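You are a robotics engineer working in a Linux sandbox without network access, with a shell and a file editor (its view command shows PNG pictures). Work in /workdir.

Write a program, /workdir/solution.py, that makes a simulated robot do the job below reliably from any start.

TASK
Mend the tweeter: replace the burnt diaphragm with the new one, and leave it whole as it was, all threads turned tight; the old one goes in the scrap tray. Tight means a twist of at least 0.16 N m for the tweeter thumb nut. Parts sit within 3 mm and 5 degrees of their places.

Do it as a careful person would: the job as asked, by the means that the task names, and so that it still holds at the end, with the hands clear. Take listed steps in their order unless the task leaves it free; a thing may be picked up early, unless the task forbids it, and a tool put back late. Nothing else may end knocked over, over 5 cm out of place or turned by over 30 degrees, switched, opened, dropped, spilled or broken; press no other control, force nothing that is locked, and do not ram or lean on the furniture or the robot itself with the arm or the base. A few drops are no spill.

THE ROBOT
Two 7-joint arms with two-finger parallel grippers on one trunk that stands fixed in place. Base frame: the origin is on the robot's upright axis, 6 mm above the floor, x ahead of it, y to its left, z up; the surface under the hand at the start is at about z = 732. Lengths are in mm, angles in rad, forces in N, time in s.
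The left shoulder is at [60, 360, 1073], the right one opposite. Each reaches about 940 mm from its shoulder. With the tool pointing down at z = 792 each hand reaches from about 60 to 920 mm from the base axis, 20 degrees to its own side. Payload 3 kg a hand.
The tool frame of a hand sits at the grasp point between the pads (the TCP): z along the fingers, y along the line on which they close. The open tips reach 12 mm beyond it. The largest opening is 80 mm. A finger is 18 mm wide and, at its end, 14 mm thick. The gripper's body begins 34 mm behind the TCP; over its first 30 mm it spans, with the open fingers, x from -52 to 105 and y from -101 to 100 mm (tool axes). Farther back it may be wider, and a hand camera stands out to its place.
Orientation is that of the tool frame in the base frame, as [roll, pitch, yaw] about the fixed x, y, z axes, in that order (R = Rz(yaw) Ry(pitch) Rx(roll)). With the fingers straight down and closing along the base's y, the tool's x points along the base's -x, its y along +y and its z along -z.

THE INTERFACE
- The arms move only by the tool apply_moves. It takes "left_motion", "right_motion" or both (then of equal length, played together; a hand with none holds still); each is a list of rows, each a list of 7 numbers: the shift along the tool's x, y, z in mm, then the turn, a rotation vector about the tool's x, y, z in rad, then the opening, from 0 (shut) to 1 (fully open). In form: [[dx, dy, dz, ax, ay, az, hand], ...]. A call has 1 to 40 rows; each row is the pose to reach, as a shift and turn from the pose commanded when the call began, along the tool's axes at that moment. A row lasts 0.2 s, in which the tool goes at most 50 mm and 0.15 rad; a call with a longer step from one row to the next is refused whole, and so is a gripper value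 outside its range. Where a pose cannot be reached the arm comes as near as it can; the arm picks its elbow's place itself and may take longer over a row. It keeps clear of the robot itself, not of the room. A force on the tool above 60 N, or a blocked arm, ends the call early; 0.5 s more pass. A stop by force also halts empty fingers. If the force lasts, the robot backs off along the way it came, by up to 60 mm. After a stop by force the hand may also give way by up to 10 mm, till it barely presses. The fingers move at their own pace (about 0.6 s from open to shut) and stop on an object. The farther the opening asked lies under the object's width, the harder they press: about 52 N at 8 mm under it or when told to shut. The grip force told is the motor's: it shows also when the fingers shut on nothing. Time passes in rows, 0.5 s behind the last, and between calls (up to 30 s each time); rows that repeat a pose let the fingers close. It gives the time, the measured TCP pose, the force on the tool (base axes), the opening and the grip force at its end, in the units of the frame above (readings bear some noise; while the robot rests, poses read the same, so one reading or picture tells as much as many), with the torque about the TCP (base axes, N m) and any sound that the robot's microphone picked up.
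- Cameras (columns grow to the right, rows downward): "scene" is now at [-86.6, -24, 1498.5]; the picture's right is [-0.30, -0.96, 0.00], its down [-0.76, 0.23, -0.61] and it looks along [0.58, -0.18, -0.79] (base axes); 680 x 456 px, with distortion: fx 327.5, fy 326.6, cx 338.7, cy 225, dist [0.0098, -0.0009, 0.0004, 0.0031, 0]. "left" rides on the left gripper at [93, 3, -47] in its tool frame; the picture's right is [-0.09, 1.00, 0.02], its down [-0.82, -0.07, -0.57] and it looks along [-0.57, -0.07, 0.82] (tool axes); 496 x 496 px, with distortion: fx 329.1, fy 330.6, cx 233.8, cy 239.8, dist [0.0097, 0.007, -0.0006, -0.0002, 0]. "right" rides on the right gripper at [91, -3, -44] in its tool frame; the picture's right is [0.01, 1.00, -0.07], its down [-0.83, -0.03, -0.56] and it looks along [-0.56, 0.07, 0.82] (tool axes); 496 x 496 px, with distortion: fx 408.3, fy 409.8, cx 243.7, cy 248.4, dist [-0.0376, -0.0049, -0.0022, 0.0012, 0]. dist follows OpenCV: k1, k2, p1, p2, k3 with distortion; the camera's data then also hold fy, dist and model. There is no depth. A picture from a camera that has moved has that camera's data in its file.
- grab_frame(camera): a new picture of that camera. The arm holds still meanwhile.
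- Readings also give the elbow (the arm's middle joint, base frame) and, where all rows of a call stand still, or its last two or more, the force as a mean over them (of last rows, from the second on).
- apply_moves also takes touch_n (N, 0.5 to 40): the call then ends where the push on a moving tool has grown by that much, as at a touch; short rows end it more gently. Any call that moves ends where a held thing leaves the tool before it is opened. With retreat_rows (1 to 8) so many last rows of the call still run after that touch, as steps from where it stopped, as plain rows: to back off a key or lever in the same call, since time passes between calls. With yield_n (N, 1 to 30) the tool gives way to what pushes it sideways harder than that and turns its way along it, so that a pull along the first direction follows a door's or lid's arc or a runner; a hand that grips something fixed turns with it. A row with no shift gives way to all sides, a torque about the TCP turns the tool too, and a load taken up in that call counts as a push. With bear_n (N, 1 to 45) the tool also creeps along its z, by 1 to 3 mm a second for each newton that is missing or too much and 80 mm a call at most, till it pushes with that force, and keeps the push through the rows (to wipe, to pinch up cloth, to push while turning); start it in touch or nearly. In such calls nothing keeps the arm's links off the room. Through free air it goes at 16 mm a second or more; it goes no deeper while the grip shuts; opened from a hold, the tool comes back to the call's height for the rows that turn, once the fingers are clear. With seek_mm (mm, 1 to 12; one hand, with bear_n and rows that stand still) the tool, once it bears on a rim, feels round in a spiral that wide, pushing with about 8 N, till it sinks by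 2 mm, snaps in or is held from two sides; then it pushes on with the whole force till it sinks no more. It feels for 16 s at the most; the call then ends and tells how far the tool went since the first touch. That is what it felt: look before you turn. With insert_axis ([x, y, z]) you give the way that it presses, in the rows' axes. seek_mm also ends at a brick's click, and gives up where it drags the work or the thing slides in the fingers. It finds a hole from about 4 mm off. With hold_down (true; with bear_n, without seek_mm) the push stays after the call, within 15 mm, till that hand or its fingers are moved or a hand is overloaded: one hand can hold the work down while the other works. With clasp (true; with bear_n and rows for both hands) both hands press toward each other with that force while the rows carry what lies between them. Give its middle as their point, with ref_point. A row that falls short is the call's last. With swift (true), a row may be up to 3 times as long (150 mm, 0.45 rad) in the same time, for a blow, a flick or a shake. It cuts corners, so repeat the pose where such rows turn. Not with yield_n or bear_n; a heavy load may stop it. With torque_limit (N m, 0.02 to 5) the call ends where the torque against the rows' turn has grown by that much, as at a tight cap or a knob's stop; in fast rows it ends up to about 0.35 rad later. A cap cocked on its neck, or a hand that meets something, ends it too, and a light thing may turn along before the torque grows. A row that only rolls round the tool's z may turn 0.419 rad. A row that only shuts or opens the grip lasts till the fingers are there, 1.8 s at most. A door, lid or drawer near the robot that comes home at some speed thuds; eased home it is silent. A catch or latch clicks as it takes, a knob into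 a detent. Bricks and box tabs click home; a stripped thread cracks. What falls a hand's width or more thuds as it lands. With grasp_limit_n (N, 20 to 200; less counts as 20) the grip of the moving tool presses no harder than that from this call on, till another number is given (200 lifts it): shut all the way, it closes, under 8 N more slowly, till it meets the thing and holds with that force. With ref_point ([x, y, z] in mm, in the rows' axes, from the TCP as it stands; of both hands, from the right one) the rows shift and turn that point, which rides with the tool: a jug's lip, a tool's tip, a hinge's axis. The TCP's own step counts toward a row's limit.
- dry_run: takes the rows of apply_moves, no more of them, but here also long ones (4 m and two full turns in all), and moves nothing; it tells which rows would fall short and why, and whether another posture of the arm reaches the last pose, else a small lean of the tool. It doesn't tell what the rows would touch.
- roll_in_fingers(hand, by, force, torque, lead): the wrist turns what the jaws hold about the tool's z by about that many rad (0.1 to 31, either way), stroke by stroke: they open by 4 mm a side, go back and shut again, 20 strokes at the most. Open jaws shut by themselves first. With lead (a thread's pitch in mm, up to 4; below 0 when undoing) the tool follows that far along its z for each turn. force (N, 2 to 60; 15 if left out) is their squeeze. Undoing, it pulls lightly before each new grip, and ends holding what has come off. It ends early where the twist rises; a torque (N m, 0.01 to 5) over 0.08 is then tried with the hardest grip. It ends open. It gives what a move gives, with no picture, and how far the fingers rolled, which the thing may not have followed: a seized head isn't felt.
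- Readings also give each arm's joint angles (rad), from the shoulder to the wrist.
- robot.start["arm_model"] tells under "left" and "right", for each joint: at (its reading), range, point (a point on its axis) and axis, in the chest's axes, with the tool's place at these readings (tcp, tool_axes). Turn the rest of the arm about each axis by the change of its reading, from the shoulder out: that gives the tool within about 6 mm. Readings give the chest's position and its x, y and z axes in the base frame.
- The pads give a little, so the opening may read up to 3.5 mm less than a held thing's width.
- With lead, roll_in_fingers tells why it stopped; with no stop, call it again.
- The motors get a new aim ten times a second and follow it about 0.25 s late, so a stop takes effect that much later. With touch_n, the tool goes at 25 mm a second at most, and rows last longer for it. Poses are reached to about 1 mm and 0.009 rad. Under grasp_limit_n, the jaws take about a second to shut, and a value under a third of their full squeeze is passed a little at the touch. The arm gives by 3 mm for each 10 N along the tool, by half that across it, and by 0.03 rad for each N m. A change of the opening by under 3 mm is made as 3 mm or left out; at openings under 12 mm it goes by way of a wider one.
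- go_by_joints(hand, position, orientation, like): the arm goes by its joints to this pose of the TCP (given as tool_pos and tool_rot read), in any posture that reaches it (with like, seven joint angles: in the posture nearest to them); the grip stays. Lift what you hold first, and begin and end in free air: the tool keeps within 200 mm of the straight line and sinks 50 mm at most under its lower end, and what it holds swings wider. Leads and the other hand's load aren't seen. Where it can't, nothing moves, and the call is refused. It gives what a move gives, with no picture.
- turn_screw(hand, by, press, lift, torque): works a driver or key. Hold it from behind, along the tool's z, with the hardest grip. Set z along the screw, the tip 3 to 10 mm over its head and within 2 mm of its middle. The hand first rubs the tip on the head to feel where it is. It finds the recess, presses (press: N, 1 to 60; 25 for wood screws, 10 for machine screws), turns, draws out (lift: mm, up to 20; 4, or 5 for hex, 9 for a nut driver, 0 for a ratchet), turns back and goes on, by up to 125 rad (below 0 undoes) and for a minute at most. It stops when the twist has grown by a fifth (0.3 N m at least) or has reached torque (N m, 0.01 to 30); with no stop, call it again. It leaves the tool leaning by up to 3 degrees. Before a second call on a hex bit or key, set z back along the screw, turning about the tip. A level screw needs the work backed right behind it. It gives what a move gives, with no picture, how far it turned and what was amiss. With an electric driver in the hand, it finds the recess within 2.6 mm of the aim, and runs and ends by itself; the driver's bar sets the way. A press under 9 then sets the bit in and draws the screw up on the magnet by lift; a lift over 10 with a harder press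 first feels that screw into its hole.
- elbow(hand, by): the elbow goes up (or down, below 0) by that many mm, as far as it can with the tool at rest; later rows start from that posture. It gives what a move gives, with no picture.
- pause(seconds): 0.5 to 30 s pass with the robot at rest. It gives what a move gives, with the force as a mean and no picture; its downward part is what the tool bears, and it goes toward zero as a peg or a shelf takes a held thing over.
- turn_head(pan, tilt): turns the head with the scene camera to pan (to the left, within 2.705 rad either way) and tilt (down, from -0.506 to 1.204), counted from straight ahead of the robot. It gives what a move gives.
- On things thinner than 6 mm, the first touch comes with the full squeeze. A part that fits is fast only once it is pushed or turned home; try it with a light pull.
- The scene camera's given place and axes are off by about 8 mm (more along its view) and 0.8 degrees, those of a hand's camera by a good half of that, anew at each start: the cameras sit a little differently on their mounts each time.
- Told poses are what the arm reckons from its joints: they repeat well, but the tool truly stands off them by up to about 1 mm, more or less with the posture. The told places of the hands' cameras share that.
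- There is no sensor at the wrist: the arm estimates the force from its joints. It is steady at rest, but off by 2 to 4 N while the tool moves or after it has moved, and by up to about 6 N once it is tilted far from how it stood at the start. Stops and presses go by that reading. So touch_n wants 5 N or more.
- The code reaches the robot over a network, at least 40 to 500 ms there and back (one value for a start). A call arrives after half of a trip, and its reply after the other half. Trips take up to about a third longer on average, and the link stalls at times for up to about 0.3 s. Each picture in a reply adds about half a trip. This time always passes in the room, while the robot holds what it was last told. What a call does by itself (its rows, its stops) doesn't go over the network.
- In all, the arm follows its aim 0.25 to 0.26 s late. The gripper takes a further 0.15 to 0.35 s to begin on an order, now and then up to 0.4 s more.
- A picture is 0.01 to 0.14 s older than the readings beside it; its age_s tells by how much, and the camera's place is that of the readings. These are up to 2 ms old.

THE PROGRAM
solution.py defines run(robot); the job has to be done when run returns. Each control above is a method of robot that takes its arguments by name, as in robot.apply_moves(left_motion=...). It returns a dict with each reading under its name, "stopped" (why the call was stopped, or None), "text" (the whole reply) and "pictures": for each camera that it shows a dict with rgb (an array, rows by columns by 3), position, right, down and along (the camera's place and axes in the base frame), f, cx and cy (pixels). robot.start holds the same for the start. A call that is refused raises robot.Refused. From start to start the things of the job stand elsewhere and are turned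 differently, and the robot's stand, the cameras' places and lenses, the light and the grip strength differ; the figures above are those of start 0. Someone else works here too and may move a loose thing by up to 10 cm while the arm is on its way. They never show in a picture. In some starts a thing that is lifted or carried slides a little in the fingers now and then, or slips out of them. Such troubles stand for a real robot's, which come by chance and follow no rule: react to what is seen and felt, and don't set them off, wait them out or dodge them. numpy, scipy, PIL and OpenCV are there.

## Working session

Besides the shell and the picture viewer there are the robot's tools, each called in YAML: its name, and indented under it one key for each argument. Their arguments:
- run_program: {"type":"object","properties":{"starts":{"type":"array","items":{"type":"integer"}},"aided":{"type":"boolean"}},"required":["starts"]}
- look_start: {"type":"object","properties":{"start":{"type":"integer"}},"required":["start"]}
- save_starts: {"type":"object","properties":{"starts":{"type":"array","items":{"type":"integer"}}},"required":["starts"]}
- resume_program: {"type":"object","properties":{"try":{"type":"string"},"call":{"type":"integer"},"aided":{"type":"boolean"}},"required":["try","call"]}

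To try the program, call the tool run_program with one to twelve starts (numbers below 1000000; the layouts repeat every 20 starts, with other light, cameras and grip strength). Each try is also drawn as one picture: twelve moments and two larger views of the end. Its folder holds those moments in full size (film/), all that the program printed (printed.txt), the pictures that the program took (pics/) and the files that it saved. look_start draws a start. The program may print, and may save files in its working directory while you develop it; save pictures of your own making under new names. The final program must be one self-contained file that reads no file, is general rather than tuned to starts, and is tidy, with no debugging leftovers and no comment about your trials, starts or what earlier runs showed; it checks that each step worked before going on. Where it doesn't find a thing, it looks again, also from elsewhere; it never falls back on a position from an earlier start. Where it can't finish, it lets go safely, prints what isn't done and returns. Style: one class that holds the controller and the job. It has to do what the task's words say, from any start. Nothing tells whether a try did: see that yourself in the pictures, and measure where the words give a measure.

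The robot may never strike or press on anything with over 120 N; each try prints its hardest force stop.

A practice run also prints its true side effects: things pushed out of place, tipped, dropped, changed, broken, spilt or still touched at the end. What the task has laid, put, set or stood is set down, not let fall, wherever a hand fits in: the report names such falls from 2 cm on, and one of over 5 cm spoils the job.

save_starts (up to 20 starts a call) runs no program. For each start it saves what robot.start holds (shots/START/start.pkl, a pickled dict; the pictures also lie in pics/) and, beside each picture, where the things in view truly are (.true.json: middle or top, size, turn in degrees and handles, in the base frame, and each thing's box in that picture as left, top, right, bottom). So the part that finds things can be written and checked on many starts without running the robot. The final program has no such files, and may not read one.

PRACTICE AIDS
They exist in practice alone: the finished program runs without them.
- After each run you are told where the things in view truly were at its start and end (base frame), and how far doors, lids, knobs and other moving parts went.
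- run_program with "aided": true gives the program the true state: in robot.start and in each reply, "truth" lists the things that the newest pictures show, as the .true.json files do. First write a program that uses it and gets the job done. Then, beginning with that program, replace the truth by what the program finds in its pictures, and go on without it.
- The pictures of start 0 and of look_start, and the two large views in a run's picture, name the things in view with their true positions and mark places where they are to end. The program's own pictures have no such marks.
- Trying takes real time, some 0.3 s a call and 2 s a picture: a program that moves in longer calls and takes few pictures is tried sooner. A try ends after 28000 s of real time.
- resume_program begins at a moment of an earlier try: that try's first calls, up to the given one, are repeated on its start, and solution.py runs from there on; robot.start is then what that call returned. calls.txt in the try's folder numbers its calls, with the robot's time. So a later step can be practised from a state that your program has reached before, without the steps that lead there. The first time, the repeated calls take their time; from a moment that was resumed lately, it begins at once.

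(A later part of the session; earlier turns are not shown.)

```bash
cd /workdir && cat src/d_map.py; sed -n 1,330p src/e_job.py
```

```text
# ---------------------------------------------------------------------------- the bench from above
CELL = 4.0
CELLS = np.stack(np.meshgrid(np.arange(200, 1000, CELL), np.arange(-680, 320, CELL), indexing="ij"), axis=-1)


def from_above(view, image, z):
    """An image of the view as a map over CELLS, taking all that it shows to lie at height z."""
    return sample(image, project(view, np.dstack([CELLS, np.full(CELLS.shape[:2], z)])))


def ring_mean(chart, inner, outer):
    """For each cell the mean over the cells from inner to outer mm away."""
    steps = np.arange(-int(outer / CELL), int(outer / CELL) + 1) * CELL
    away = np.hypot(*np.meshgrid(steps, steps))
    ring = (away >= inner) & (away <= outer)
    return cv2.filter2D(np.float32(chart), -1, np.float32(ring / ring.sum()), borderType=cv2.BORDER_CONSTANT)


def away_from(place):
    return norm(CELLS - place[:2], axis=-1)


def best_cell(merit):
    return CELLS.reshape(-1, 2)[merit.argmax()]


def largest_patch(cells):
    patches, _ = ndimage.label(ndimage.binary_opening(cells, iterations=2))
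    return patches == 1 + np.bincount(patches.ravel(), minlength=2)[1:].argmax()


def bare_mat(views, bench):
    """The cells in which any of the views shows the work mat: the largest patch of the commonest green."""
    shown = np.array([from_above(view, view.clear, bench) > 0.99 for view in views])
    logs = np.array([cv2.GaussianBlur(from_above(view, view.logs, bench), (0, 0), 0.8) for view in views])
    hues = logs[..., ::2] - logs[..., 1:2]
    green = np.clip(np.minimum(-hues[..., 0], 0.1 - hues[..., 1]), 0, 0.3) * np.exp(logs[..., 1]) * shown
    middle = away_from(best_cell(ring_mean(green.max(axis=0), 0, 200))) < 200
    alike = norm(hues - np.median(hues[shown & middle], axis=0), axis=-1) < 0.08
    bright = logs[..., 1] > np.median(logs[shown & middle][:, 1]) - 0.8
    return largest_patch((alike & bright & shown).any(axis=0))


def blobs(view, paint, z, radius, mat):
    """Patches of a colour that are about so large and stand alone, as (merit, place); mat round them counts."""
    chart = from_above(view, paint * view.clear, z)
    merit = ring_mean(chart, 0, radius) - ring_mean(chart, radius + 15, radius + 35)
    merit *= 0.2 + ring_mean(mat, radius + 20, radius + 50)
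    found = []
    while merit.max() > 0.05 and len(found) < 3:
        found.append((merit.max(), best_cell(merit)))
        merit *= away_from(found[-1][1]) > 2 * radius
    return found


def tray_in(view, bench):
    """The pose of the square yellow tray if the view shows all of it, else None."""
    yellow = view.paints["tray"] * view.clear
    cells = largest_patch(ndimage.binary_fill_holes(from_above(view, yellow, bench + 3) > 0.5)
                          & ndimage.binary_fill_holes(from_above(view, yellow, bench + TRAY_RIM) > 0.5))
    if not cells.any():
        return None
    middle, sides, degrees = cv2.minAreaRect(np.float32(CELLS[cells]))
    square = 80 < min(sides) and max(sides) < min(min(sides) + 12, 140)
    return pose(*middle, bench, np.radians(degrees)) if square else None


# ---------------------------------------------------------------------------- the hand
# The "hand" frame is the tool frame turned upright: z up when the fingers point down, y along the
# line on which they close, x away from the camera.
DOWN = np.diag([-1.0, 1.0, -1.0, 1.0])
SHOULDER = np.array([60.0, -360.0])
PALM = np.vstack([lattice(np.linspace(-45, 52, 13), np.linspace(-101, 101, 25), [34]),
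                  lattice(np.linspace(-110, -45, 9), np.linspace(-25, 25, 7), [28]),
                  lattice([52], np.linspace(-101, 101, 13), np.linspace(50, 110, 5)),
                  lattice([75], np.linspace(-60, 60, 5), np.linspace(130, 280, 6))])


def fingertips(opening):
    return lattice(np.linspace(-9, 9, 5), np.linspace(-1, 1, 21) * (opening / 2 + 16), [-12])


def lowest(hand, points):
    return carried(hand, points)[:, 2].min()


def azimuth(at):
    x, y = at[:2, 3] - SHOULDER
    return np.arctan2(y, x)


def easy_yaw(at, yaw=None, period=2 * np.pi):
    """The yaw in the middle of the wrist's range at a place, or the nearest to it that is whole periods from yaw."""
    middle = azimuth(at) + 0.7
    return middle if yaw is None else middle + wrapped(yaw - middle, period)


def wrist_strain(hand):
    """About how far the last joint is from the middle of its range; leaning sideways turns it too."""
    lean_left = hand[:2, 2] @ [-np.sin(azimuth(hand)), np.cos(azimuth(hand))]
    return abs(wrapped(heading(hand) - easy_yaw(hand)) - 1.6 * lean_left)


# ---------------------------------------------------------------------------- the controller and the job
TRAVEL = 125.0      # height of the empty hand over the plate, for moving about and looking
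CARRY = 70.0        # height of a carried part's foot over the plate
STROKE = 1.6        # how far the fingers can turn a nut and stay clear of the cover's neck
UNDO, DO_UP = 1, -1
TIGHT = 0.21        # N m; the job's 0.16 and a margin for the reading's error
TOUCH = 8           # N


class Setback(Exception):
    """A step did not go as it should and has to be taken up again."""


class TweeterRepair:
    """Moves the right hand, keeps track of where the parts are, and does the job step by step."""

    def __init__(self, robot):
        self.robot = robot
        self.opening = 80.0                     # asked of the fingers
        self.lens = np.zeros(7)                 # errors of the hand camera
        self.scale, self.bench = 1.1, 735.0     # first guesses, till they are measured
        self.mat = None                         # the cells of the work mat
        self.magnet = self.home = None          # pose of the magnet's plate: now, and as it was found
        self.seen = None                        # the latest measurement of the tweeter
        self.fitted = {}                        # parts on the magnet, with their poses on it
        self.loose = {}                         # other things, with their poses
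        self.dropped = {}                       # parts that fell, with the places over which they did
        self.misses = []                        # grasps that did not work
        self.held = None                        # the part in the fingers
        self.note(robot.start)

    # ------------------------------------------------------------------------ moving
    def note(self, reply):
        """Take over the readings of a reply, and notice when the held part is gone."""
        self.hand = pose(*reply["right_tool_pos"], *reply["right_tool_rot"][::-1]) @ DOWN
        self.gap, self.joints = reply["right_finger_gap"], reply["right_joint angles"]
        self.twist = reply["right_moment"][2]
        if self.held and (self.gap < self.held.gap - 5 or "left the tool" in (reply["stopped"] or "")):
            name, self.held = self.held.name, None
            self.dropped[name] = self.hand[:2, 3]
            raise Setback(f"the {name} slipped from the fingers")

    def play(self, poses, openings=None, **options):
        """One call through poses that count from the hand's present one.  Tells whether a touch ended it."""
        openings = openings or [self.opening] * len(poses)
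        tools = [DOWN @ at @ DOWN for at in poses]
        rows = [[*at[:3, 3], *Rotation.from_matrix(at[:3, :3]).as_rotvec(), min(opening / 80, 1)]
                for at, opening in zip(tools, openings)]
        reply = self.robot.apply_moves(right_motion=np.array(rows).tolist(), **options)
        self.opening = openings[-1]
        self.note(reply)
        if reply["stopped"] and not {"touch_n", "seek_mm"} & set(options):
            raise Setback(f"the arm was {reply['stopped']}")
        return bool(reply["stopped"])

    def move(self, goal, step=30.0, **options):
        """Take the hand to a pose in a straight line, by so many mm a row.  Tells whether a touch stopped it."""
        ends = []
        for at in (self.hand, goal):
            roll, pitch, yaw = Rotation.from_matrix(at[:3, :3]).as_euler("xyz")
            ends.append(np.array([*at[:3, 3], easy_yaw(at, yaw), pitch, roll]))
        way = ends[1] - ends[0]
        count = int(max(norm(way[:3]) / step, np.abs(way[3:]).sum() / 0.14)) + 1
        path = [pose(*numbers) for numbers in np.linspace(*ends, count + 1)]
        rows = 5 if step > 10 else 40
        for first in range(0, count, rows):
            start, *rest = path[first:first + rows + 1]
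            if step > 10:
                self.tuck_elbow(start, rest[-1])
            if self.play([inv(start) @ at for at in rest], **options):
                return True
        return False

    def tuck_elbow(self, at, toward):
        """Left to itself the elbow wanders outward, where a wall may be: in free air, bring it back in."""
        first, second, _, fourth, _, sixth, seventh = self.joints
        stretch = norm(toward[:2, 3] - SHOULDER) - 0.55 * (toward[2, 3] - 900)
        wanted = max(azimuth(toward), 0) * ramp(stretch, 400, 550)
        if abs(first - wanted) > 0.3 and at[2, 3] > self.aloft(at)[2, 3] - 8 and tilt(at) < 0.3:
            with suppress(self.robot.Refused):
                self.note(self.robot.go_by_joints(
                    hand="right", position=at[:3, 3].tolist(),
                    orientation=Rotation.from_matrix((at @ DOWN)[:3, :3]).as_euler("xyz").tolist(),
                    like=[float(angle) for angle in (wanted, second, azimuth(at) - wanted, fourth, 0, sixth, seventh)]))

    def grip(self, opening, **options):
        self.play([pose()] * 2, [opening] * 2, **options)

    def aloft(self, at):
        """The upright pose at the height for moving about, over this one.  The tray shows only from high up."""
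        low = self.held and self.held.name != "old diaphragm"
        height = CARRY + self.grasp_height(self.held.name) if low else TRAVEL
        return pose(*at[:2, 3], self.bench + PLATE * self.scale + height, heading(at))

    def rise(self):
        climb = self.aloft(self.hand)[2, 3] - self.hand[2, 3]
        if climb > 5:
            self.move(pose(z=climb) @ self.hand, 20)

    def travel(self, over):
        self.rise()
        self.move(self.aloft(over))

    def sink(self, goal, short):
        """Take on the goal's lean up in the air, then go down till so many mm over it."""
        self.move(pose(z=self.aloft(goal)[2, 3] - goal[2, 3]) @ goal)
        self.move(pose(z=short) @ goal, 20)

    def feel_down(self, goal, beyond):
        """Lower the hand slowly till something is touched; gives how far over the goal it then is."""
        self.move(pose(z=-beyond) @ goal, 0.7, touch_n=TOUCH)
        return self.hand[2, 3] - goal[2, 3]

    def let_go(self):
        self.held = None
        if self.opening == 0:
            self.grip(self.gap + 9)

    # ------------------------------------------------------------------------ room on the bench
    def things(self, without=None):
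        return [(name, at) for name, at in [*placed(self.fitted, self.magnet), *self.loose.items()] if name != without]

    def heights(self, without):
        """A map of how high things stand over the bench.  Behind and beside the mat a slope is assumed."""
        columns = self.mat.any(axis=0)
        behind_front = np.maximum.accumulate(self.mat | ~columns, axis=0)
        heights = 1.7 * CELL * ndimage.distance_transform_edt(~self.mat) * behind_front
        open_side = ~np.maximum.accumulate(columns[::-1])[::-1]
        heights[:, open_side] = np.minimum(heights[:, open_side] / 3, 60)
        for name, at in self.things(without):
            if name == "tray":
                out = np.abs((CELLS - at[:2, 3]) @ at[:2, :2]).max(axis=-1)
                heights = np.where(out < TRAY_HALF, np.where(out < TRAY_HALF - 12, TRAY_FLOOR, TRAY_RIM), heights)
                continue
            for corners in bodies(name, at, self.scale):
                middle = corners.mean(axis=0)
                covered = away_from(middle) < norm((corners - middle)[:, :2], axis=1).max() + 1
                heights = np.maximum(heights, covered * (corners[:, 2].max() - self.bench))
        return heights

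    def roomiest(self, hands, costs, opening, name):
        """Of these poses of the hand at a part, the one that keeps best clear of other things, at a low cost."""
        points = np.array([carried(hand, np.vstack([PALM, fingertips(opening)])) for hand in hands])
        cells = np.moveaxis((points[..., :2] - CELLS[0, 0]) / CELL, -1, 0)
        heights, merits = self.heights(name), -np.array(costs, float)
        for margin, weight in ((1, 1.0), (5, 0.15), (9, 0.05)):
            below = ndimage.map_coordinates(ndimage.maximum_filter(heights, margin), cells, order=0, mode="nearest")
            merits += weight * np.where(below > 8, points[..., 2] - self.bench - below, 8).min(axis=1, initial=8)
        return hands[merits.argmax()]

    def parking_merits(self, name):
        """A map of how good a place is for a part: with bare mat all round, and handy."""
        room = CELL * ndimage.distance_transform_edt(self.mat & (self.heights(name) == 0))
        from_front = CELL * np.cumsum(self.mat, axis=0)
        handy = (-0.15 * np.abs(away_from(self.magnet[:3, 3]) - 190) + 0.1 * np.minimum(from_front, 200)
                 - 0.5 * np.maximum(np.abs(away_from(SHOULDER) - 540) - 190, 0)
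                 - 0.5 * np.maximum(SHOULDER[1] + 90 - CELLS[..., 1], 0))
        if name == "cover":
            return np.minimum(room, 100) + handy - 500 * (room < 65)
        if "cover" in self.fitted:
            room = np.minimum(room, away_from(best_cell(np.minimum(room, 100) + handy)) - 55)
        return np.minimum(room, 70) + handy - 500 * (room < 45)

    def parking_pose(self):
        """The hand's pose that puts the held part on a free place, as upright as the bench lets the hand lean."""
        name, leans = self.held.name, []
        for pitch in np.arange(-0.4, 1.21, 0.02):
            hand = pose(pitch=pitch)
            corners = np.vstack(bodies(name, hand @ self.held.pose, self.scale))
            foot = corners[:, 2].min()
            drop = max(foot + 2 - lowest(hand, np.vstack([PALM, fingertips(0)])), 0)
            if drop < 7:
                leans.append((tilt(hand @ self.held.pose) + 0.01 * drop,
                              pose(-corners[:, 0].mean(), 0, self.bench + drop - foot) @ hand))
        hand = min(leans, key=lambda lean: lean[0])[1]
        turns = (0, -0.8, 0.8, 1.6) if tilt(self.held.pose) < 0.4 else (1.2, 0.8, 0.4)
        merits, places = self.parking_merits(name)[::4, ::4].ravel(), CELLS[::4, ::4].reshape(-1, 2)
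        choices = list(product(np.argsort(-merits)[:150], enumerate(turns)))
        return self.roomiest(
            [pose(*places[index], 0, easy_yaw(pose(*places[index])) + turn) @ hand for index, (_, turn) in choices],
            [0.2 * rank - 0.1 * merits[index] for index, (rank, _) in choices], self.width(name) + 14, name)

    # ------------------------------------------------------------------------ seeing
    def snap(self):
        """A view of the hand camera as it is told, without the fingers."""
        view = make_view(self.robot.grab_frame(camera="right")["pictures"]["right"])
        view.clear = masked(corrected(view, self.lens), finger_bodies(self.hand, self.gap)).clear
        return view

    def look(self):
        """A calibrated view past the fingers and past what they hold, which is measured on the way."""
        view = corrected(self.snap(), self.lens)
        if not self.held:
            return view
        self.see_held(view)
        return masked(view, bodies(self.held.name, self.hand @ self.held.pose, 1.03 * self.scale))

    def sweep(self, sideways):
        """Take the hand across the mat, high up, looking ahead or sideways; yields at each place from which to look."""
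        cells = CELLS[self.mat]
        x, y = min(np.percentile(cells[:, 0], 55 if sideways else 30), 660), cells[:, 1].mean()
        self.rise()
        for aside in (-130, 0, 150):
            self.move(pose(x, max(y + aside, SHOULDER[1] + 60), self.bench + 340, 1.5 * sideways, 0.25), 40)
            yield

    def seat(self, name, rise=0.0):
        """Where a part belongs on the magnet."""
        return pose(NUTS[name] * self.scale, 0, EAR * self.scale + rise) if name in NUTS else pose(z=rise)

    def rise_of(self, name):
        return self.fitted[name][2, 3] - self.seat(name)[2, 3]

    def calibrate(self, place):
        """Look at the tweeter from several sides, to learn its pose and scale, the bench and the camera's errors."""
        at, views, seen = pose(*place, self.bench + PLATE * self.scale), [], []
        for yaw, *stand in ((0, -70, 0, 230, 0, 0), (-0.3, -58, 0, 120, 0, -0.4), (0, 25, 45, 135, 0, 0),
                            (0.4, 13, -30, 135, 0, 0.25), (2.6, 0, 30, 125, 0, 0), (1.3, -45, -20, 100, 0, 0)):
            self.move(pose(*at[:3, 3], yaw) @ pose(*stand))
            views.append(self.snap())
            seen.append(whole_tweeter(views[-1], at, 0.2 if seen else np.pi / 2))
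            if not seen[-1]:
                return False
            at = seen[-1][0]
        marks = np.vstack([spokes(4) * 50, [[0, 0, 42]]])
        prior = np.array([*at[:3, 3], heading(at), seen[0][1], *np.zeros(7)])
        spread = np.array([20, 20, 20, 0.2, 0.2, 4, 4, 4, 0.008, 0.008, 0.008, 0.01])

        def misses(values):
            points = carried(pose(*values[:4]), marks * values[4])
            pixels = np.array([project(corrected(view, values[5:]), points) for view in views])
            return np.concatenate([(pixels - goals).ravel(), (values - prior) / spread])

        numbers = prior
        for _ in range(2):
            better = [corrected(view, numbers[5:]) for view in views]
            if numbers is not prior:
                seen = [whole_tweeter(view, pose(*numbers[:4]), 0) for view in better]
            if not all(seen):
                return False
            goals = [project(view, carried(at, marks * scale)) for view, (at, scale) in zip(better, seen)]
            numbers = least_squares(misses, numbers, x_scale=spread).x
        if misses(numbers).std() > 1.5:
            return False
        self.magnet = self.home = pose(*numbers[:4])
        self.scale, self.lens, self.bench = numbers[4], numbers[5:], numbers[2] - PLATE * numbers[4]
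        self.fitted = {name: self.seat(name) for name in ("magnet", "old diaphragm", "cover", *NUTS)}
        return True

    def see_tweeter(self, view, guess=None, nut=None):
        """Measure the magnet and the parts on it.  From the place at a nut, that nut's height is searched for.

        Gives the magnet's pose, the parts' poses on it and the shares of their edges that show, or None.
        """
        guess, parts = self.magnet if guess is None else guess, dict(self.fitted)
        at, _ = search(view, parts, guess, self.scale, 30)
        at, _ = search(view, parts, at, self.scale, 1.5, min(0.3 + apart(at, self.magnet) / 10, np.pi))
        if nut:
            rises = np.arange(-1, 18, 0.4)
            merits = likeness(view, [(nut, at @ self.seat(nut))], self.scale, rises[:, None] * [0, 0, 1])
            parts[nut] = self.seat(nut, rises[merits.argmax()])
        slack = {"magnet": [0, 0, 0], "cover": [0.3, 0.3, 0], "diaphragm": [1, 1, 0], "nut": [0.1, 0.1, 1]}
        spread = np.concatenate([[2, 2, 1, 0.03, 0.005, 0.005] if nut else [2, 2, 0, 0.03, 0, 0],
                                 *(slack[kind_of(name)] for name in parts)])

        def shifted(numbers):
            return {name: parts[name] @ pose(*shift) for name, shift in zip(parts, numbers[6:].reshape(-1, 3))}

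        numbers, shares = fit([view], lambda n: (placed(shifted(n), at @ pose(*n[:6])), self.scale), spread)
        shares = dict(zip(parts, shares))
        if shares["magnet"] + shares.get("cover", shares["magnet"]) < 1.1:
            return None
        at = at @ pose(*numbers[:6])
        return SimpleNamespace(pose=pose(*at[:2, 3], guess[2, 3], heading(at)), parts=shifted(numbers), shares=shares)

    def in_the_way(self, name):
        return [(other, at) for other, at in self.things(name) if other != "tray"]

    def see_loose(self, view, name, guess):
        """The pose of a loose thing that lies as the guess does and near it, or None."""
        if name == "tray":
            return tray_in(view, self.bench)
        level, others = pose(*guess[:3, 3]), self.in_the_way(name)
        parts = {name: inv(level) @ guess}
        level, _ = search(view, parts, level, self.scale, 27, np.pi / 2 if name == "cover" else 0)
        numbers, shares = fit([view], lambda n: (placed(parts, level @ pose(*n)), self.scale),
                              [2, 2, 0, 0.05 * (name == "cover")], others)
        scene = placed(parts, level @ pose(*numbers))
        if shares[0] < (0.72 if name in NUTS else 0.6) or painted_share(view, scene + others, 0, self.scale)[0] < 0.25:
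            return None
        return scene[0][1]
```

```bash
cd /workdir && sed -n 331,832p src/e_job.py
```

```text
    def see_held(self, view):
        """Follow the held part where it has slid or swung between the pads."""
        held, pads = self.held, self.hand @ pose(roll=np.pi / 2)
        parts = {held.name: pose(roll=-np.pi / 2) @ held.pose}
        for reach, swing in ((12, 0.5), (4.5, 0.12)):
            pads, _ = search(view, parts, pads, held.scale, reach, swing)
        numbers, shares = fit([view], lambda n: (placed(parts, pads @ pose(*n)), held.scale),
                              [2, 2, 0.3, 0.05, 0.03 * (held.name == "cover"), 0])
        now = inv(self.hand) @ pads @ pose(*numbers) @ parts[held.name]
        change = inv(held.pose) @ now
        if shares[0] > 0.55 and (norm(change[:3, 3]) > 0.8 or tilt(change) > 0.03 or abs(heading(change)) > 0.015):
            held.pose = now

    def without_lookalikes(self, view, name):
        """The view without the other things that have this one's colour."""
        kinds = (kind_of(name), "tray") if name in NUTS else (kind_of(name),)
        return masked(view, [1.1 * corners - 0.1 * corners.mean(axis=0) for other, at in self.things(name)
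                             if kind_of(other) in kinds for corners in bodies(other, at, self.scale)])

    def likely_places(self, views, name):
        """Where the views show the colour of a thing (of the magnet: edges), as (view, place), the likeliest first."""
        kind, found = kind_of(name), []
        z, radius = self.scale * np.array({"tweeter": (55, 32), "magnet": (25, 50), "cover": (15, 32), "tray": (10, 45),
                                           "diaphragm": (8, 25), "nut": (14, 11)}[kind])
        for view in views:
            paints = {**view.paints, "tweeter": view.paints["cover"], "magnet": ramp(norm(view.grain, axis=-1), 0.05, 0.3)}
            found += [(merit, view, place) for merit, place in blobs(view, paints[kind], self.bench + z, radius, self.mat)]
        return [(view, place) for _, view, place in sorted(found, key=lambda entry: -entry[0])]

    def spot(self, name, view, guess):
        """Note where a loose thing or the magnet is, if the view shows it near the guess."""
        if name == "magnet":
            seen = self.see_tweeter(view, guess)
            if seen:
                if apart(seen.pose, self.magnet) > 20:      # not the hand's doing, so that is its place now
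                    self.home = seen.pose
                self.magnet, self.seen = seen.pose, seen
                self.fitted.update({nut: self.seat(nut, seen.parts[nut][2, 3] - EAR * self.scale)
                                    for nut in NUTS if seen.shares.get(nut, 0) > 0.5})
            return bool(seen)
        at = self.see_loose(view, name, guess)
        if at is None or any(apart(at, there) < 12 for other, there in self.things(name) if kind_of(other) == kind_of(name)):
            return False
        self.loose[name] = at
        return True

    def spot_anywhere(self, name, views):
        level = pose(z=self.magnet[2, 3], yaw=heading(self.magnet)) if name == "magnet" else pose(z=self.bench)
        return any(self.spot(name, view, pose(*place) @ level) for view, place in self.likely_places(views, name))

    def inspect(self, name, place):
        """Look round a place from three sides for a part that may lie in any way, and note its pose."""
        inland = CELL * ndimage.distance_transform_edt(self.mat) > 45
        over, views = pose(*best_cell(1000 * inland - away_from(place))), []
        self.rise()
        self.opening = 80.0
        for turn in (-1.2, 0.0, 1.2):
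            self.move(self.aloft(over @ pose(yaw=easy_yaw(over) + turn)) @ pose(x=-15, z=45))
            views.append(self.look())
        others, steps = self.in_the_way(name), np.arange(-9, 10, 3.0)
        plain = [self.without_lookalikes(view, name) for view in views]
        middle = lump_of_colour(plain, name, [*place, self.bench], self.scale, others)
        at = None if middle is None else locate(views, name, middle + lattice(steps, steps, steps), self.scale, others)
        if at is None and name in NUTS and "tray" in self.loose and apart(self.loose["tray"], pose(*place)) < 60:
            steps = np.arange(-45, 46, 3.0)
            floor = carried(self.loose["tray"], lattice(steps, steps, TRAY_FLOOR + np.array([9, 13, 17])))
            at = locate(views, name, floor, self.scale, others)
        if at is None:
            return False
        if kind_of(name) == "diaphragm":
            top, bright = shiny_side(views, at, self.scale)
            if bright and name == "old diaphragm":
                return False
            if top != bright if name == "new diaphragm" else at[2, 2] < 0:
                at = at @ pose(z=2 * MIDDLES["diaphragm"] * self.scale, pitch=np.pi)
        self.loose[name] = at
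        return True

    def hunt(self, name):
        """Search for a thing: where it fell, if it did, and then all over the mat, from two sides."""
        self.loose.pop(name, None)
        if name in self.dropped and self.inspect(name, self.dropped.pop(name)):
            return
        for sideways in (False, True):
            views = [self.without_lookalikes(self.look(), name) for _ in self.sweep(sideways)]
            if name in ("magnet", "tray"):
                if self.spot_anywhere(name, views):
                    return
                continue
            places = []
            for _, place in self.likely_places(views, name):
                if len(places) < 3 and all(norm(place - other) > 50 for other in places):
                    places.append(place)
            if name in NUTS and "tray" in self.loose:
                places.insert(1, self.loose["tray"][:2, 3])
            if any(self.inspect(name, place) for place in places):
                return
        raise Setback(f"the {name} is nowhere to be seen")

    def hover(self, name, aim):
        """Bring the hand over the pose aim(), which follows from where a thing is, and measure that thing afresh.

        Tells whether it shows from there; a part that was just inspected from three sides need not.
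        """
        name = "magnet" if name in self.fitted else name
        found = name == "magnet" or name in self.loose
        for _ in range(4):
            hunted = not found
            if hunted:
                self.hunt(name)
            self.travel(aim())
            found = self.spot(name, self.look(), self.loose.get(name, self.magnet))
            if found and apart(aim(), self.hand) < 10 or hunted and name not in ("magnet", "tray"):
                return found
        raise Setback(f"the {name} could not be measured")

    def check_unmoved(self, name):
        """A last look from close by, before the hand goes in."""
        if name in self.fitted:
            seen = self.see_tweeter(self.look())
            before, now = self.magnet, seen.pose if seen else None
        else:
            before, now = self.loose[name], self.see_loose(self.look(), name, self.loose[name])
        if now is None or apart(before, now) > 3.5:
            self.loose.pop(name, None)
            raise Setback(f"the {name} is no longer where it was")

    # ------------------------------------------------------------------------ taking and putting
    def width(self, name):
        return 2 * SHAPES[kind_of(name)][-1].radius * self.scale

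    def grasp_height(self, name):
        return SHAPES[kind_of(name)][-1].high * self.scale + GRASPS[kind_of(name)].over

    def seat_grasp(self, name, turn=0.0):
        """The hand's pose for a part on the tweeter, with the fingers clear of neck and studs."""
        at = self.magnet @ self.fitted.get(name, self.seat(name)) @ pose(z=self.grasp_height(name))
        across = np.pi / 2 if name == "cover" else 0
        usual = easy_yaw(self.home, heading(self.home) + across, np.pi)
        return pose(*at[:3, 3], usual + wrapped(heading(self.magnet) + across - usual, np.pi) + turn)

    def loose_grasp(self, name):
        """The hand's pose for a loose part, however it lies: across its topmost drum, as nearly along it as can be.

        If there is room, the cover's ears point along the fingers' line, where the camera sees both.
        """
        at, top = self.loose[name], SHAPES[kind_of(name)][-1]
        middle, opening = (top.low + top.high) / 2 * self.scale, self.width(name) + 14
        floor = np.vstack(bodies(name, at, self.scale))[:, 2].min()
        first = np.arctan2(at[2, 1], at[2, 0]) if tilt(at) > 0.1 else 0.0
        hands, costs = [], []
        for spin, lean in product(first + np.arange(24) * np.pi / 12, np.arange(-18, 30) * np.pi / 24):
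            hand = at @ pose(z=middle, yaw=spin, pitch=lean) @ pose(z=9 if lean else self.grasp_height(name) - middle)
            if tilt(hand) < 0.42 and wrist_strain(hand) < 2.6:
                short = max(floor + 1.5 - lowest(hand, fingertips(opening)), self.bench + 3 - lowest(hand, PALM), 0)
                repeats = sum(apart(hand, miss) < 12 and abs(heading(inv(miss) @ hand)) < 0.4 for miss in self.misses)
                hands.append(pose(z=short) @ hand)
                costs.append((2 + 3 * abs(lean - 0.3) if lean else 0) + short + 6 * repeats + 0.02 * wrist_strain(hand)
                             + 0.1 * abs(np.cos(spin)) * (name == "cover"))
        return self.roomiest(hands, costs, opening, name)

    def reach(self, name, slack=14, turn=0.0):
        """Bring the open fingers round a part, on the tweeter or wherever it lies."""
        def grasp():
            return self.seat_grasp(name, turn) if name in self.fitted else self.loose_grasp(name)

        in_sight = self.hover(name, grasp)
        if name in self.fitted and self.seen.shares[name] < 0.4:
            del self.fitted[name]
            self.dropped[name] = self.magnet[:2, 3]
            raise Setback(f"the {name} is not in its place")
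        goal, self.opening = grasp(), self.width(name) + slack
        self.sink(goal, 35)
        if name in self.loose:
            self.misses.append(goal)
        if in_sight:
            self.check_unmoved(name)
        if self.move(goal, 3, touch_n=TOUCH):
            if self.hand[2, 3] > goal[2, 3] + 3:
                self.loose.pop(name, None)
                raise Setback(f"the fingers met something on the way down to the {name}")
            self.move(pose(z=1) @ self.hand, 3)

    def close_on(self, name):
        """Shut the fingers on the part between them; where they catch on its seat, once more a little higher."""
        opening = self.opening
        self.grip(0, grasp_limit_n=GRASPS[kind_of(name)].force)
        if self.gap > self.width(name) + 3:
            self.play([pose(), pose(z=2), pose(z=2), pose(z=2)], [opening, opening, 0, 0])
        if abs(self.gap - self.width(name)) > 4:
            self.loose.pop(name, None)
            raise Setback(f"the fingers did not get hold of the {name}")
        self.misses = []

    def lift(self, name, at):
        """Take up the gripped part, whose pose is at, after noting how it sits in the fingers."""
        within = inv(self.hand) @ at
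        within[1, 3] = 0
        view = self.look()
        shifts = np.arange(-4, 4.1, 0.4)[:, None] * [0, 0, 1]
        merits = likeness(view, [(name, self.hand @ within)], self.scale, shifts @ self.hand[:3, :3].T)
        within = pose(*shifts[merits.argmax()]) @ within
        numbers, _ = fit([view], lambda n: ([(name, self.hand @ pose(*n[:4]) @ within)], self.scale + n[4]),
                         [0, 1, 2, 0.03 * (name == "cover"), 0.02])
        self.held = SimpleNamespace(name=name, gap=self.gap, scale=self.scale + numbers[4],
                                    pose=pose(*numbers[:4]) @ within)
        self.loose.pop(name, None)
        self.fitted.pop(name, None)
        self.move(pose(z=GRASPS[kind_of(name)].entry * self.scale + 3) @ self.hand, 2.5)
        self.rise()

    def take(self, name):
        """Get a part upright into the fingers.  One that has fallen over is first stood up on the mat."""
        for _ in range(5):
            if name in NUTS and name in self.fitted:
                self.unscrew(name)
            elif not self.held:
                self.reach(name)
                self.close_on(name)
                self.lift(name, self.magnet @ self.seen.parts[name] if name in self.fitted else self.loose[name])
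            if tilt(self.held.pose) < 0.1:
                return
            self.park()
        raise Setback(f"the {name} cannot be stood up")

    def carrying_to(self, place, yaw):
        """The hand's pose, at about this yaw, that stands the held part upright at a place."""
        return pose(*place, yaw + heading(self.held.pose)) @ inv(self.held.pose)

    def set_down(self, goal):
        """Lower the held part till it rests, let go, and see how it lies."""
        name = self.held.name
        self.sink(goal, 45)
        if self.move(pose(z=8) @ goal, 3, touch_n=TOUCH) and self.hand[2, 3] > goal[2, 3] + 14:
            raise Setback(f"something is in the way of the {name}")
        short = self.feel_down(goal, min(8, lowest(goal, PALM) - self.bench - 2))
        at = pose(z=short * (short > 3)) @ goal @ self.held.pose
        self.let_go()
        self.rise()
        stands = tilt(at) < 0.1 and tilt(goal) < 0.3 and self.spot(name, self.look(), pose(*at[:3, 3], heading(at)))
        if not stands and not self.inspect(name, at[:2, 3]):
            raise Setback(f"the {name} did not stay where it was put")

    def park(self):
        """Set the held part down on a place of the mat that is seen to be free."""
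        for _ in range(5):
            self.travel(self.parking_pose())
            view = self.look()
            goal = self.parking_pose()
            marked = from_above(view, np.maximum.reduce(list(view.paints.values())) * view.clear, self.bench + 10) > 0.7
            marked &= away_from(goal[:2, 3]) < self.width(self.held.name) / 2 + 25
            if marked.sum() > 3:
                self.mat &= ~marked
            elif apart(goal, self.hand) < 25:
                self.set_down(goal)
                return
        raise Setback(f"there is no free place for the {self.held.name}")

    def take_off(self, name):
        self.take(name)
        self.park()

    def scrap(self, name):
        """Lay a part in the tray, with the fingers along the tray's diagonal."""
        def over_tray():
            tray = self.loose["tray"]
            first = easy_yaw(tray, heading(tray) + np.pi / 4, np.pi / 2)
            return self.roomiest([self.carrying_to(tray[:3, 3] + [0, 0, TRAY_FLOOR], first + turn)
                                  for turn in (0, -np.pi / 2, np.pi / 2)], [0, 1, 1], 0, name)

        self.take(name)
        self.hover("tray", lambda: over_tray() @ pose(x=45))
        self.set_down(over_tray())
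        self.spot("tray", self.look(), None)
        if apart(self.loose["tray"], self.loose[name]) > 35:
            raise Setback(f"the {name} is not in the tray")

    def put_on(self, name):
        """Set a part on its seat, or a nut on its stud, feeling for the way in where it does not drop in."""
        def seated():
            yaw = heading(self.seat_grasp(name, STROKE / 2 * (name in NUTS)))
            goal = self.carrying_to((self.magnet @ self.seat(name))[:3, 3], yaw)
            askew = wrapped(heading(self.magnet) - heading(goal @ self.held.pose), np.pi) if name == "cover" else 0
            return self.magnet @ pose(yaw=askew) @ inv(self.magnet) @ goal

        if name in self.fitted and self.sits_well(name):
            return
        self.take(name)
        entry = GRASPS[kind_of(name)].entry * self.scale
        sunk = entry - 3 if name in NUTS else 1.5
        self.hover("magnet", seated)
        self.sink(seated(), entry + 16)
        self.check_unmoved("magnet")
        if tilt(self.held.pose) > 0.2:
            raise Setback(f"the {name} has swung in the fingers")
        goal = seated()
        self.move(pose(z=entry + 4) @ goal, 3, touch_n=TOUCH)
        short = self.feel_down(goal, 6)
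        if short > sunk:
            self.play([pose()] * 3, bear_n=8, seek_mm=3.5)
            short = self.hand[2, 3] - goal[2, 3]
        if short > sunk + 1.5:
            self.park()
            raise Setback(f"the {name} did not go on")
        self.let_go()
        self.fitted[name] = self.seat(name, short if name in NUTS else 0)
        if name not in NUTS and not self.sits_well(name):
            raise Setback(f"the {name} does not sit as it should")

    def sits_well(self, name):
        self.hover(name, lambda: self.seat_grasp(name))
        return self.seen.shares[name] > 0.6 and apart(self.seen.parts[name], self.seat(name)) < 1.5

    # ------------------------------------------------------------------------ the nuts
    def reach_nut(self, nut, sense):
        """Bring the open fingers round a nut on its stud, unless they are there."""
        self.turn_back(20, 0.45)
        if norm(self.hand[:3, 3] - self.seat_grasp(nut)[:3, 3]) > 4 or tilt(self.hand) > 0.02:
            self.reach(nut, 8, -sense * STROKE / 2)

    def watch_nut(self, nut):
        """With the nut in the fingers, measure its height on the stud; gives how far the tweeter has turned."""
        seen = self.see_tweeter(self.look(), nut=nut)
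        if not seen or abs(self.gap - self.width(nut)) > 4:
            raise Setback(f"the fingers lost the {nut}")
        turned = wrapped(heading(seen.pose) - heading(self.magnet))
        self.magnet, self.fitted[nut] = seen.pose, self.seat(nut, seen.parts[nut][2, 3] - EAR * self.scale)
        if self.strayed(20, 0.45):
            raise Setback(f"the tweeter turns along with the {nut}")
        return turned

    def strokes(self, nut, sense, count, force):
        """Open, turn back, grip and turn, up to three times; with a count of 0, only take a new grip."""
        start = inv(self.hand) @ self.seat_grasp(nut, -sense * STROKE / 2)
        shift, back = np.clip(start[:3, 3], -4, 4) * [abs(start[0, 3]) > 2, 0, 1], heading(start)
        poses = [pose()] + [pose(*shift, yaw) for yaw in np.linspace(0, back, int(abs(back) / 0.41) + 2)]
        openings = [self.width(nut) + 7] * len(poses)
        ahead = [poses[-1] @ pose(yaw=yaw) for yaw in np.linspace(0, sense * STROKE, 5)]
        rows = max(10 * count - 5, 1)
        poses += ((ahead + ahead[::-1]) * 3)[:rows]
        openings += (([0] * 5 + openings[:1] * 5) * 3)[:rows]
        self.play(poses, openings, grasp_limit_n=force)

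    def twist_firmly(self, nut, sense, press, steps):
        """Turn a nut step by step with a hard grip, pressing down by so many mm so that the tweeter stays.

        Ends early where the twist grows or the tweeter turns along.  Gives the twist, as the drop of
        the reading when the fingers open, and whether the tweeter turned.
        """
        self.strokes(nut, sense, 0, 42)
        self.play([pose(z=-press / 2), pose(z=-press)])
        idle, turned = self.twist, 0.0
        for left in reversed(range(steps)):
            self.play([pose(yaw=sense * 0.05 * row) for row in range(1, 5)])
            loaded = self.twist
            resists = sense * (idle - loaded) > TIGHT
            if resists or left % 2 == 0:
                turned += sense * self.watch_nut(nut)
            if resists or turned > 0.08:
                break
        self.play([pose(z=press)] * 3, [0, 0, self.width(nut) + 7])
        return sense * (self.twist - loaded), turned > 0.08

    def unscrew(self, nut):
        """Undo a nut till a light pull shows that it is free, and lift it off its stud."""
        self.reach_nut(nut, UNDO)
        if all(self.twist_firmly(nut, UNDO, press, 2)[1] for press in (5, 9, 12)):
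            raise Setback(f"the {nut} is stuck")
        for _ in range(18):
            before = self.rise_of(nut)
            self.strokes(nut, UNDO, 3, 40)
            self.watch_nut(nut)
            rise = self.rise_of(nut)
            if rise > 5 and rise - before < 0.45:
                self.play([pose(z=2), pose(z=4)])
                self.watch_nut(nut)
                if self.rise_of(nut) > rise + 2:
                    self.lift(nut, pose(*self.hand[:2, 3], (self.magnet @ self.fitted[nut])[2, 3]))
                    return
                self.play([pose(z=-2), pose(z=-4)])
                self.fitted[nut] = self.seat(nut, rise)
        raise Setback(f"the {nut} does not come off")

    def screw_on(self, nut):
        """Put a nut on its stud, run it down, and tighten it till the twist has been felt twice."""
        if nut not in self.fitted:
            self.put_on(nut)
        self.reach_nut(nut, DO_UP)
        self.strokes(nut, DO_UP, 0, 20)
        self.watch_nut(nut)
        rises = [self.rise_of(nut)]
        while rises[-1] > 1.7:
            if len(rises) > 4 and rises[-1] > rises[-4] - 0.4:
                self.take_off(nut)
                raise Setback(f"the {nut} does not take the thread")
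            self.strokes(nut, DO_UP, min(int((rises[-1] - 1.4) / 0.27), 3), 20)
            if DO_UP * self.watch_nut(nut) > 0.08:
                break
            rises.append(self.rise_of(nut))
        press, felt = 6, []
        while sum(felt[-4:]) < 2:
            if len(felt) > 15:
                raise Setback(f"the {nut} does not get tight")
            twist, dragged = self.twist_firmly(nut, DO_UP, press, 8)
            press = min(press + 3 * dragged, 12)
            felt.append(twist > TIGHT)

    def strayed(self, shift, turn):
        return apart(self.magnet, self.home) > shift or abs(heading(inv(self.home) @ self.magnet)) > turn

    def turn_back(self, shift, turn):
        """Where the tweeter has gone along with a nut by more than this, put it back by its neck."""
        if self.strayed(shift, turn):
            self.reach("cover")
            self.close_on("cover")
            goal = self.home @ inv(self.magnet) @ self.hand
            for at in (pose(z=2) @ self.hand, pose(z=2) @ goal, goal):
                self.move(at, 3)
            self.let_go()
            self.magnet = self.home

    # ------------------------------------------------------------------------ the job
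    def clear_left_hand(self):
        start = self.robot.start
        way = np.array([400, 380, 1100]) - start["left_tool_pos"]
        way = Rotation.from_euler("xyz", start["left_tool_rot"]).inv().apply(way)
        self.robot.apply_moves(left_motion=[[*(way * share).tolist(), 0, 0, 0, 1]
                                            for share in np.linspace(0, 1, int(norm(way) / 40) + 2)])

    def find_mat(self):
        """Find the work mat with the head camera, turning the head if it does not show."""
        for pan in (-0.3, -0.7, 0.2, -0.3):
            self.mat = bare_mat([make_view(self.robot.grab_frame(camera="scene")["pictures"]["scene"])], self.bench)
            if self.mat.sum() * CELL ** 2 > 250 ** 2:
                return
            self.robot.turn_head(pan=pan, tilt=1.0)
        raise Setback("the work mat was not found")

    def survey(self):
        """Find the things on the mat, and calibrate the hand camera."""
        for sideways in (False, True):
            views = [self.snap() for _ in self.sweep(sideways)]
            if any(self.calibrate(place) for _, place in self.likely_places(views, "tweeter")[:2]):
                break
        else:
            raise Setback("the tweeter was not found")
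        views = [corrected(view, self.lens) for view in views]
        self.mat = bare_mat(views, self.bench)
        for name in ("tray", "new diaphragm"):
            self.spot_anywhere(name, views)
        for name, at in [("magnet", self.magnet), *self.loose.items()]:
            self.mat |= away_from(at[:3, 3]) < (40 if name == "new diaphragm" else 75)
        self.mat = ndimage.binary_fill_holes(self.mat)

    def finish(self):
        """Turn the tweeter back if it went round with a nut, and see that it is whole."""
        self.turn_back(8, 0.12)
        if not self.sits_well("cover") or any(self.seen.shares[nut] < 0.4 or self.rise_of(nut) > 2.5 for nut in NUTS):
            raise Setback("the tweeter does not look whole")

    def attempt(self, step, *names):
        """Do a step; after a setback take it up again, a few times."""
        for _ in range(6):
            try:
                return step(*names)
            except Setback:
                if not self.held:
                    self.let_go()
        return step(*names)

    def withdraw(self):
        """Set down whatever is still held, and take the hand clear."""
        with suppress(Setback, self.robot.Refused):
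            if self.held:
                self.park()
        with suppress(Setback, self.robot.Refused):
            if self.held:
                self.move(pose(z=self.bench + 12 - self.hand[2, 3]) @ self.hand, 2, touch_n=TOUCH)
            self.let_go()
            self.rise()
            self.move(pose(z=80) @ self.hand)

    def run(self):
        steps = [("find the mat", self.find_mat), ("find the tweeter", self.survey),
                 *((f"take off the {name}", self.take_off, name) for name in (*NUTS, "cover")),
                 ("scrap the old diaphragm", self.scrap, "old diaphragm"),
                 *((f"put on the {name}", self.put_on, name) for name in ("new diaphragm", "cover")),
                 *((f"screw the {nut} tight", self.screw_on, nut) for nut in NUTS),
                 ("check the tweeter", self.finish)]
        try:
            self.clear_left_hand()
            while steps:
                self.attempt(*steps[0][1:])
                del steps[0]
            print("The tweeter is mended.")
        except (Setback, self.robot.Refused) as trouble:
            print(f"Gave up, as {trouble}. Not done: {', '.join(step[0] for step in steps)}.")
        self.withdraw()


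def run(robot):
    TweeterRepair(robot).run()
```

```bash
cd /workdir && cat dev/z_dev.py dev/ed.py dev/sum.py dev/seg.sh dev/lib.py; ls dev; ls runs | tail -20; nproc
```

```text
# ======== development harness
import pickle as _pk, time as _time, traceback as _tb, functools as _ft
np.set_printoptions(precision=2, suppress=True, linewidth=250)
LIMIT=1700; _log=open('log.txt','w'); _t0=_time.time()
def L(*a): print(*a,file=_log,flush=True)
def P(m): return 'None' if m is None else '(%.1f %.1f %.1f y%.1f t%.1f)'%(*m[:3,3],np.degrees(heading(m)),np.degrees(tilt(m)))
_SH={'horn tweeter magnet':'mag','throat cover':'cov','tweeter thumb nut':'nut','new diaphragm':'new','burnt diaphragm':'old','scrap tray':'tray'}
class Spy:
    def __init__(s,r): s.r=r; s.start=r.start; s.Refused=r.Refused; s.n=0; s.truth={}; s.shown={}; s.last=r.start; s.job=None; s.tr(r.start)
    def tr(s,d):
        t=d.get('truth')
        if t is None: return
        if isinstance(t,dict): t=t['things']
        T={}
        for x in t: T.setdefault(x['name'],[]).append(x)
        s.truth.update(T); out=[]
        for k,l in T.items():
            if k in _SH:
                txt=_SH[k]+' '.join('[%d %d %d y%d t%d]'%(*(x.get('centre') or x['top'])[:2],x['foot_top_z'][0],x['yaw'],x.get('tilt',0)) for x in l)
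                if s.shown.get(k)!=txt: s.shown[k]=txt; out.append(txt)
        if out: L('        TRUE',*out)
    def go_by_joints(s,**kw): return s.apply_moves(_f='go_by_joints',**kw)
    def apply_moves(s,_f='apply_moves',**kw):
        if _time.time()-_t0>LIMIT: raise RuntimeError('dev time limit')
        s.n+=1; d=getattr(s.r,_f)(**kw); s.last=d
        if _f!='apply_moves': kw={'J':1}
        ex=[l for l in d['text'].split('\n') if not l.startswith(('time_s','left_','right_','chest','head pan','right joints','left joints'))]
        h=pose(*d['right_tool_pos'],*d['right_tool_rot'][::-1])@DOWN
        L('    #%d t%.0f'%(s.n,d['time_s']),len(kw.get('right_motion',[])),{k:v for k,v in kw.items() if 'motion' not in k} or '',P(h),'F',d['right_contact_force'],'Mz',d['right_moment'][2],'g',d['right_finger_gap'],d['right_gripper_force'],'ey%d j%.1f/%.1f'%(d['right_elbow'][1],d['right_joint angles'][0],d['right_joint angles'][6]),(d['stopped'] or '')[:130].replace('(right hand): the force on the tool changed by as much as was asked; the commanded pose now lies on the row','TOUCH'),ex or '')
        s.tr(d); return d
    def grab_frame(s,camera):
        s.n+=1; d=s.r.grab_frame(camera=camera); s.tr(d); L('    #%d pic'%s.n,camera)
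        st={k:v for k,v in vars(s.job).items() if k!='robot'}
        _pk.dump({'pic':d['pictures'][camera],'truth':s.truth,'state':st,'read':{k:v for k,v in s.last.items() if k!='pictures'}},open('x_%03d.pkl'%s.n,'wb'))
        return d
    def __getattr__(s,k):
        def f(**kw): s.n+=1; L('    #%d'%s.n,k,kw); return getattr(s.r,k)(**kw)
        return f
def _show(r):
    if isinstance(r,np.ndarray): return P(r) if r.shape==(4,4) else str(r)
    if isinstance(r,SimpleNamespace): return 'view' if hasattr(r,'logs') else _show(vars(r))
    if isinstance(r,dict): return '{'+' '.join(f'{k[:6]}:{_show(v)}' for k,v in r.items() if not(k=='magnet' and isinstance(v,np.ndarray)))+'}'
    if isinstance(r,(tuple,list)): return '['+' '.join(map(_show,r))+']'
    if isinstance(r,(float,np.floating)): return '%.3f'%r
    return 'fn' if callable(r) else str(r)
def _wrap(name,before=False,after=None):
    f=getattr(TweeterRepair,name,None)
    if f is None: return
    def g(self,*a,**k):
        if before: L('==',name,_show(a),'real %.0f'%(_time.time()-_t0))
        r=f(self,*a,**k)
        if not before: L('  >',name,_show([x for x in a if isinstance(x,(str,int,float))]),'->',_show(r),after(self,*a) if after else '')
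        return r
    setattr(TweeterRepair,name,g)
for _n in 'survey take_off scrap put_on screw_on finish take unscrew hunt set_down stand_up turn_back'.split(): _wrap(_n,True)
for _n in 'see_whole see_loose feel_down twist_firmly free_place sits_well'.split(): _wrap(_n)
_st=TweeterRepair.see_tweeter
def _see(self,*a,**k):
    r=_st(self,*a,**k)
    L('  > tw',*([P(r.pose)]+['%s(%.1f %.1f %.1f)%.2f'%(n[:3],*r.parts[n][:3,3]-self.seat(n)[:3,3],r.shares[n]) if n!='magnet' else '%.2f'%r.shares[n] for n in r.parts if r.shares[n]>0] if r else ['NONE'])); return r
TweeterRepair.see_tweeter=_see
_wrap('calibrate',after=lambda s,*a:(P(s.magnet),'%.4f %.1f'%(s.scale,s.bench),str(s.lens*[1,1,1,1e3,1e3,1e3,100])))
_wrap('watch_nut',after=lambda s,n:'RISE %.2f'%s.rise_of(n))
_wrap('see_held',after=lambda s,*a:_show(s.held)); _wrap('lift',after=lambda s,*a:_show(s.held))
_si=Setback.__init__
_sb=[]
def _sinit(self,*a):
    _sb.append(a)
    if len(_sb)>8: raise RuntimeError('dev: too many setbacks')
    L('!! SETBACK',*a); Exception.__init__(self,*a)
Setback.__init__=_sinit
def run(robot):
    spy=Spy(robot); job=spy.job=TweeterRepair(spy)
    try: job.run()
    except Exception: L(_tb.format_exc()); print(_tb.format_exc()[-200:])
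    L('END real %.0f cpu %.0f'%(_time.time()-_t0,_time.process_time()))
import re
def sub(f,a,b,cnt=1):
    s=open(f).read(); assert s.count(a)>=1,(f,a); assert cnt!=1 or s.count(a)==1,('many',a); open(f,'w').write(s.replace(a,b))
def method(name,new,f='/workdir/src/e_job.py',ind='    '):
    s=open(f).read()
    m=re.search(r'^%sdef %s\(.*?(?=^%s(def |@|# ---)|^\S|\Z)'%(ind,name,ind),s,re.S|re.M) if ind else re.search(r'^def %s\(.*?\n(?=^\S|\Z)'%name,s,re.S|re.M)
    assert m,name
    old=m.group(0); tail=old[len(old.rstrip('\n')):]
    open(f,'w').write(s[:m.start()]+(new.strip('\n')+tail if new else '')+s[m.end():])
J='/workdir/src/e_job.py'; V='/workdir/src/c_vision.py'; B='/workdir/src/b_shapes.py'; M='/workdir/src/d_map.py'
import sys,glob,re
for d in sorted(glob.glob('/workdir/runs/%s_*'%sys.argv[1])):
    t=open(d+'/log.txt').read()
    ey=[int(x) for x in re.findall(r' ey(-?\d+) ',t)]
    n=re.findall(r'#(\d+) t(\d+)',t)[-1]
    tw=[x for x in re.findall(r'twist_firmly \[\w+ nut -1 (\d+) \d+\] -> \[(\S+) (\S+)\]',t)]
    print(d.split('/')[-1],'calls',n[0],'t',n[1],'ey',min(ey),'J',t.count("'J'"),(re.findall(r'END (.*)',t) or [''])[0],'seek',t.count('seek_mm'),'| tw',' '.join('%.2f'%float(a)+('/T%.2f'%float(b) if abs(float(b))>.04 else '') for p,a,b in tw))
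    step=''; last=0
    for l in t.split('\n'):
        if l.startswith('== '): step=l[3:].split(' real')[0]
        m=re.match(r'\s+#(\d+)',l)
        if m: last=m.group(1)
        if l.startswith('!!') or 'Error' in l: print('     #%s'%last,step,l[:130])
        if re.search('crack|thud|click|out of reach',l): print('     #%s'%last,step,l[l.rfind('['):][:140])
#!/bin/sh
# seg.sh run first last [width]
awk -v a=$2 -v b=$3 '/^    #[0-9]+/{n=substr($1,2)+0} n>=a&&n<=b' /workdir/runs/$1/log.txt | grep -v " pic right" | /workdir/dev/sl.sh ${4:-150}
import pickle,glob,sys,os,time
from PIL import Image
for f in sorted(glob.glob('/workdir/src/[a-e]_*.py')): exec(open(f).read())
np.set_printoptions(precision=2, suppress=True, linewidth=200)
DOWN=np.diag([-1.,1,-1,1])
def load(f,err=np.zeros(7)):
    d=pickle.load(open(f,'rb')); v=corrected(make_view(d['pic']),err); v.rgb=np.ascontiguousarray(d['pic']['rgb']); v.truth=d.get('truth'); r=d['read']
    [x.setdefault('centre',x.get('top')) for l in (v.truth or {}).values() for x in l]
    v.hand=pose(*r['right_tool_pos'],*r['right_tool_rot'][::-1])@DOWN; v.gap=r['right_finger_gap']; v.d=d
    if v.rgb.shape[1]<600: v=masked(v,finger_bodies(v.hand,v.gap))
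    return v
def draw(v,scene,scale,S=600,full=False):
    U=[project(v,carried(at,outline(v,scene,i,scale)[0]*scale)) for i,(n,at) in enumerate(scene)]
    A=np.vstack(U); c=(A.min(0)+A.max(0))/2; h=(A.max(0)-A.min(0)).max()/2+10; box=(c[0]-h,c[1]-h,2*h)
    if full: box=(0,0,496)
    k=S/box[2]; M=np.array([[k,0,-box[0]*k],[0,k,-box[1]*k]])
    im=cv2.warpAffine(v.rgb,M,(S,S),flags=cv2.INTER_CUBIC); im=(255*(im/255.)**0.65).astype(np.uint8)
    cl=cv2.warpAffine(v.clear,M,(S,S)); im[(cl>.3)&(cl<.7)]=(0,255,255)
    for q in A: cv2.circle(im,(int((q[0]-box[0])*k*16),int((q[1]-box[1])*k*16)),12,(255,0,255),-1,cv2.LINE_AA,4)
    return im
def sheet(ims,cols,f='/workdir/pics/a.png'):
    ims=list(ims)
    while len(ims)%cols: ims.append(ims[0]*0)
    Image.fromarray(np.vstack([np.hstack(ims[i:i+cols]) for i in range(0,len(ims),cols)])).save(f)
aided1.py
base.py
cal.pkl
ed.py
g1.py
geo.py
lib.py
mk.sh
mont.py
seg.sh
sl.sh
sum.py
t1.py
t2.py
t3.py
t4.py
t5.py
t6.py
tt.py
tw.py
x1.py
z_dev.py
011_start61
011_start62
011_start63
011_start64
011_start65
011_start66
011_start68
012_start60
013_start60
013_start62
013_start63
013_start67
013_start69
013_start70
013_start71
013_start72
013_start73
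013_start74
013_start76
013_start77
2
```

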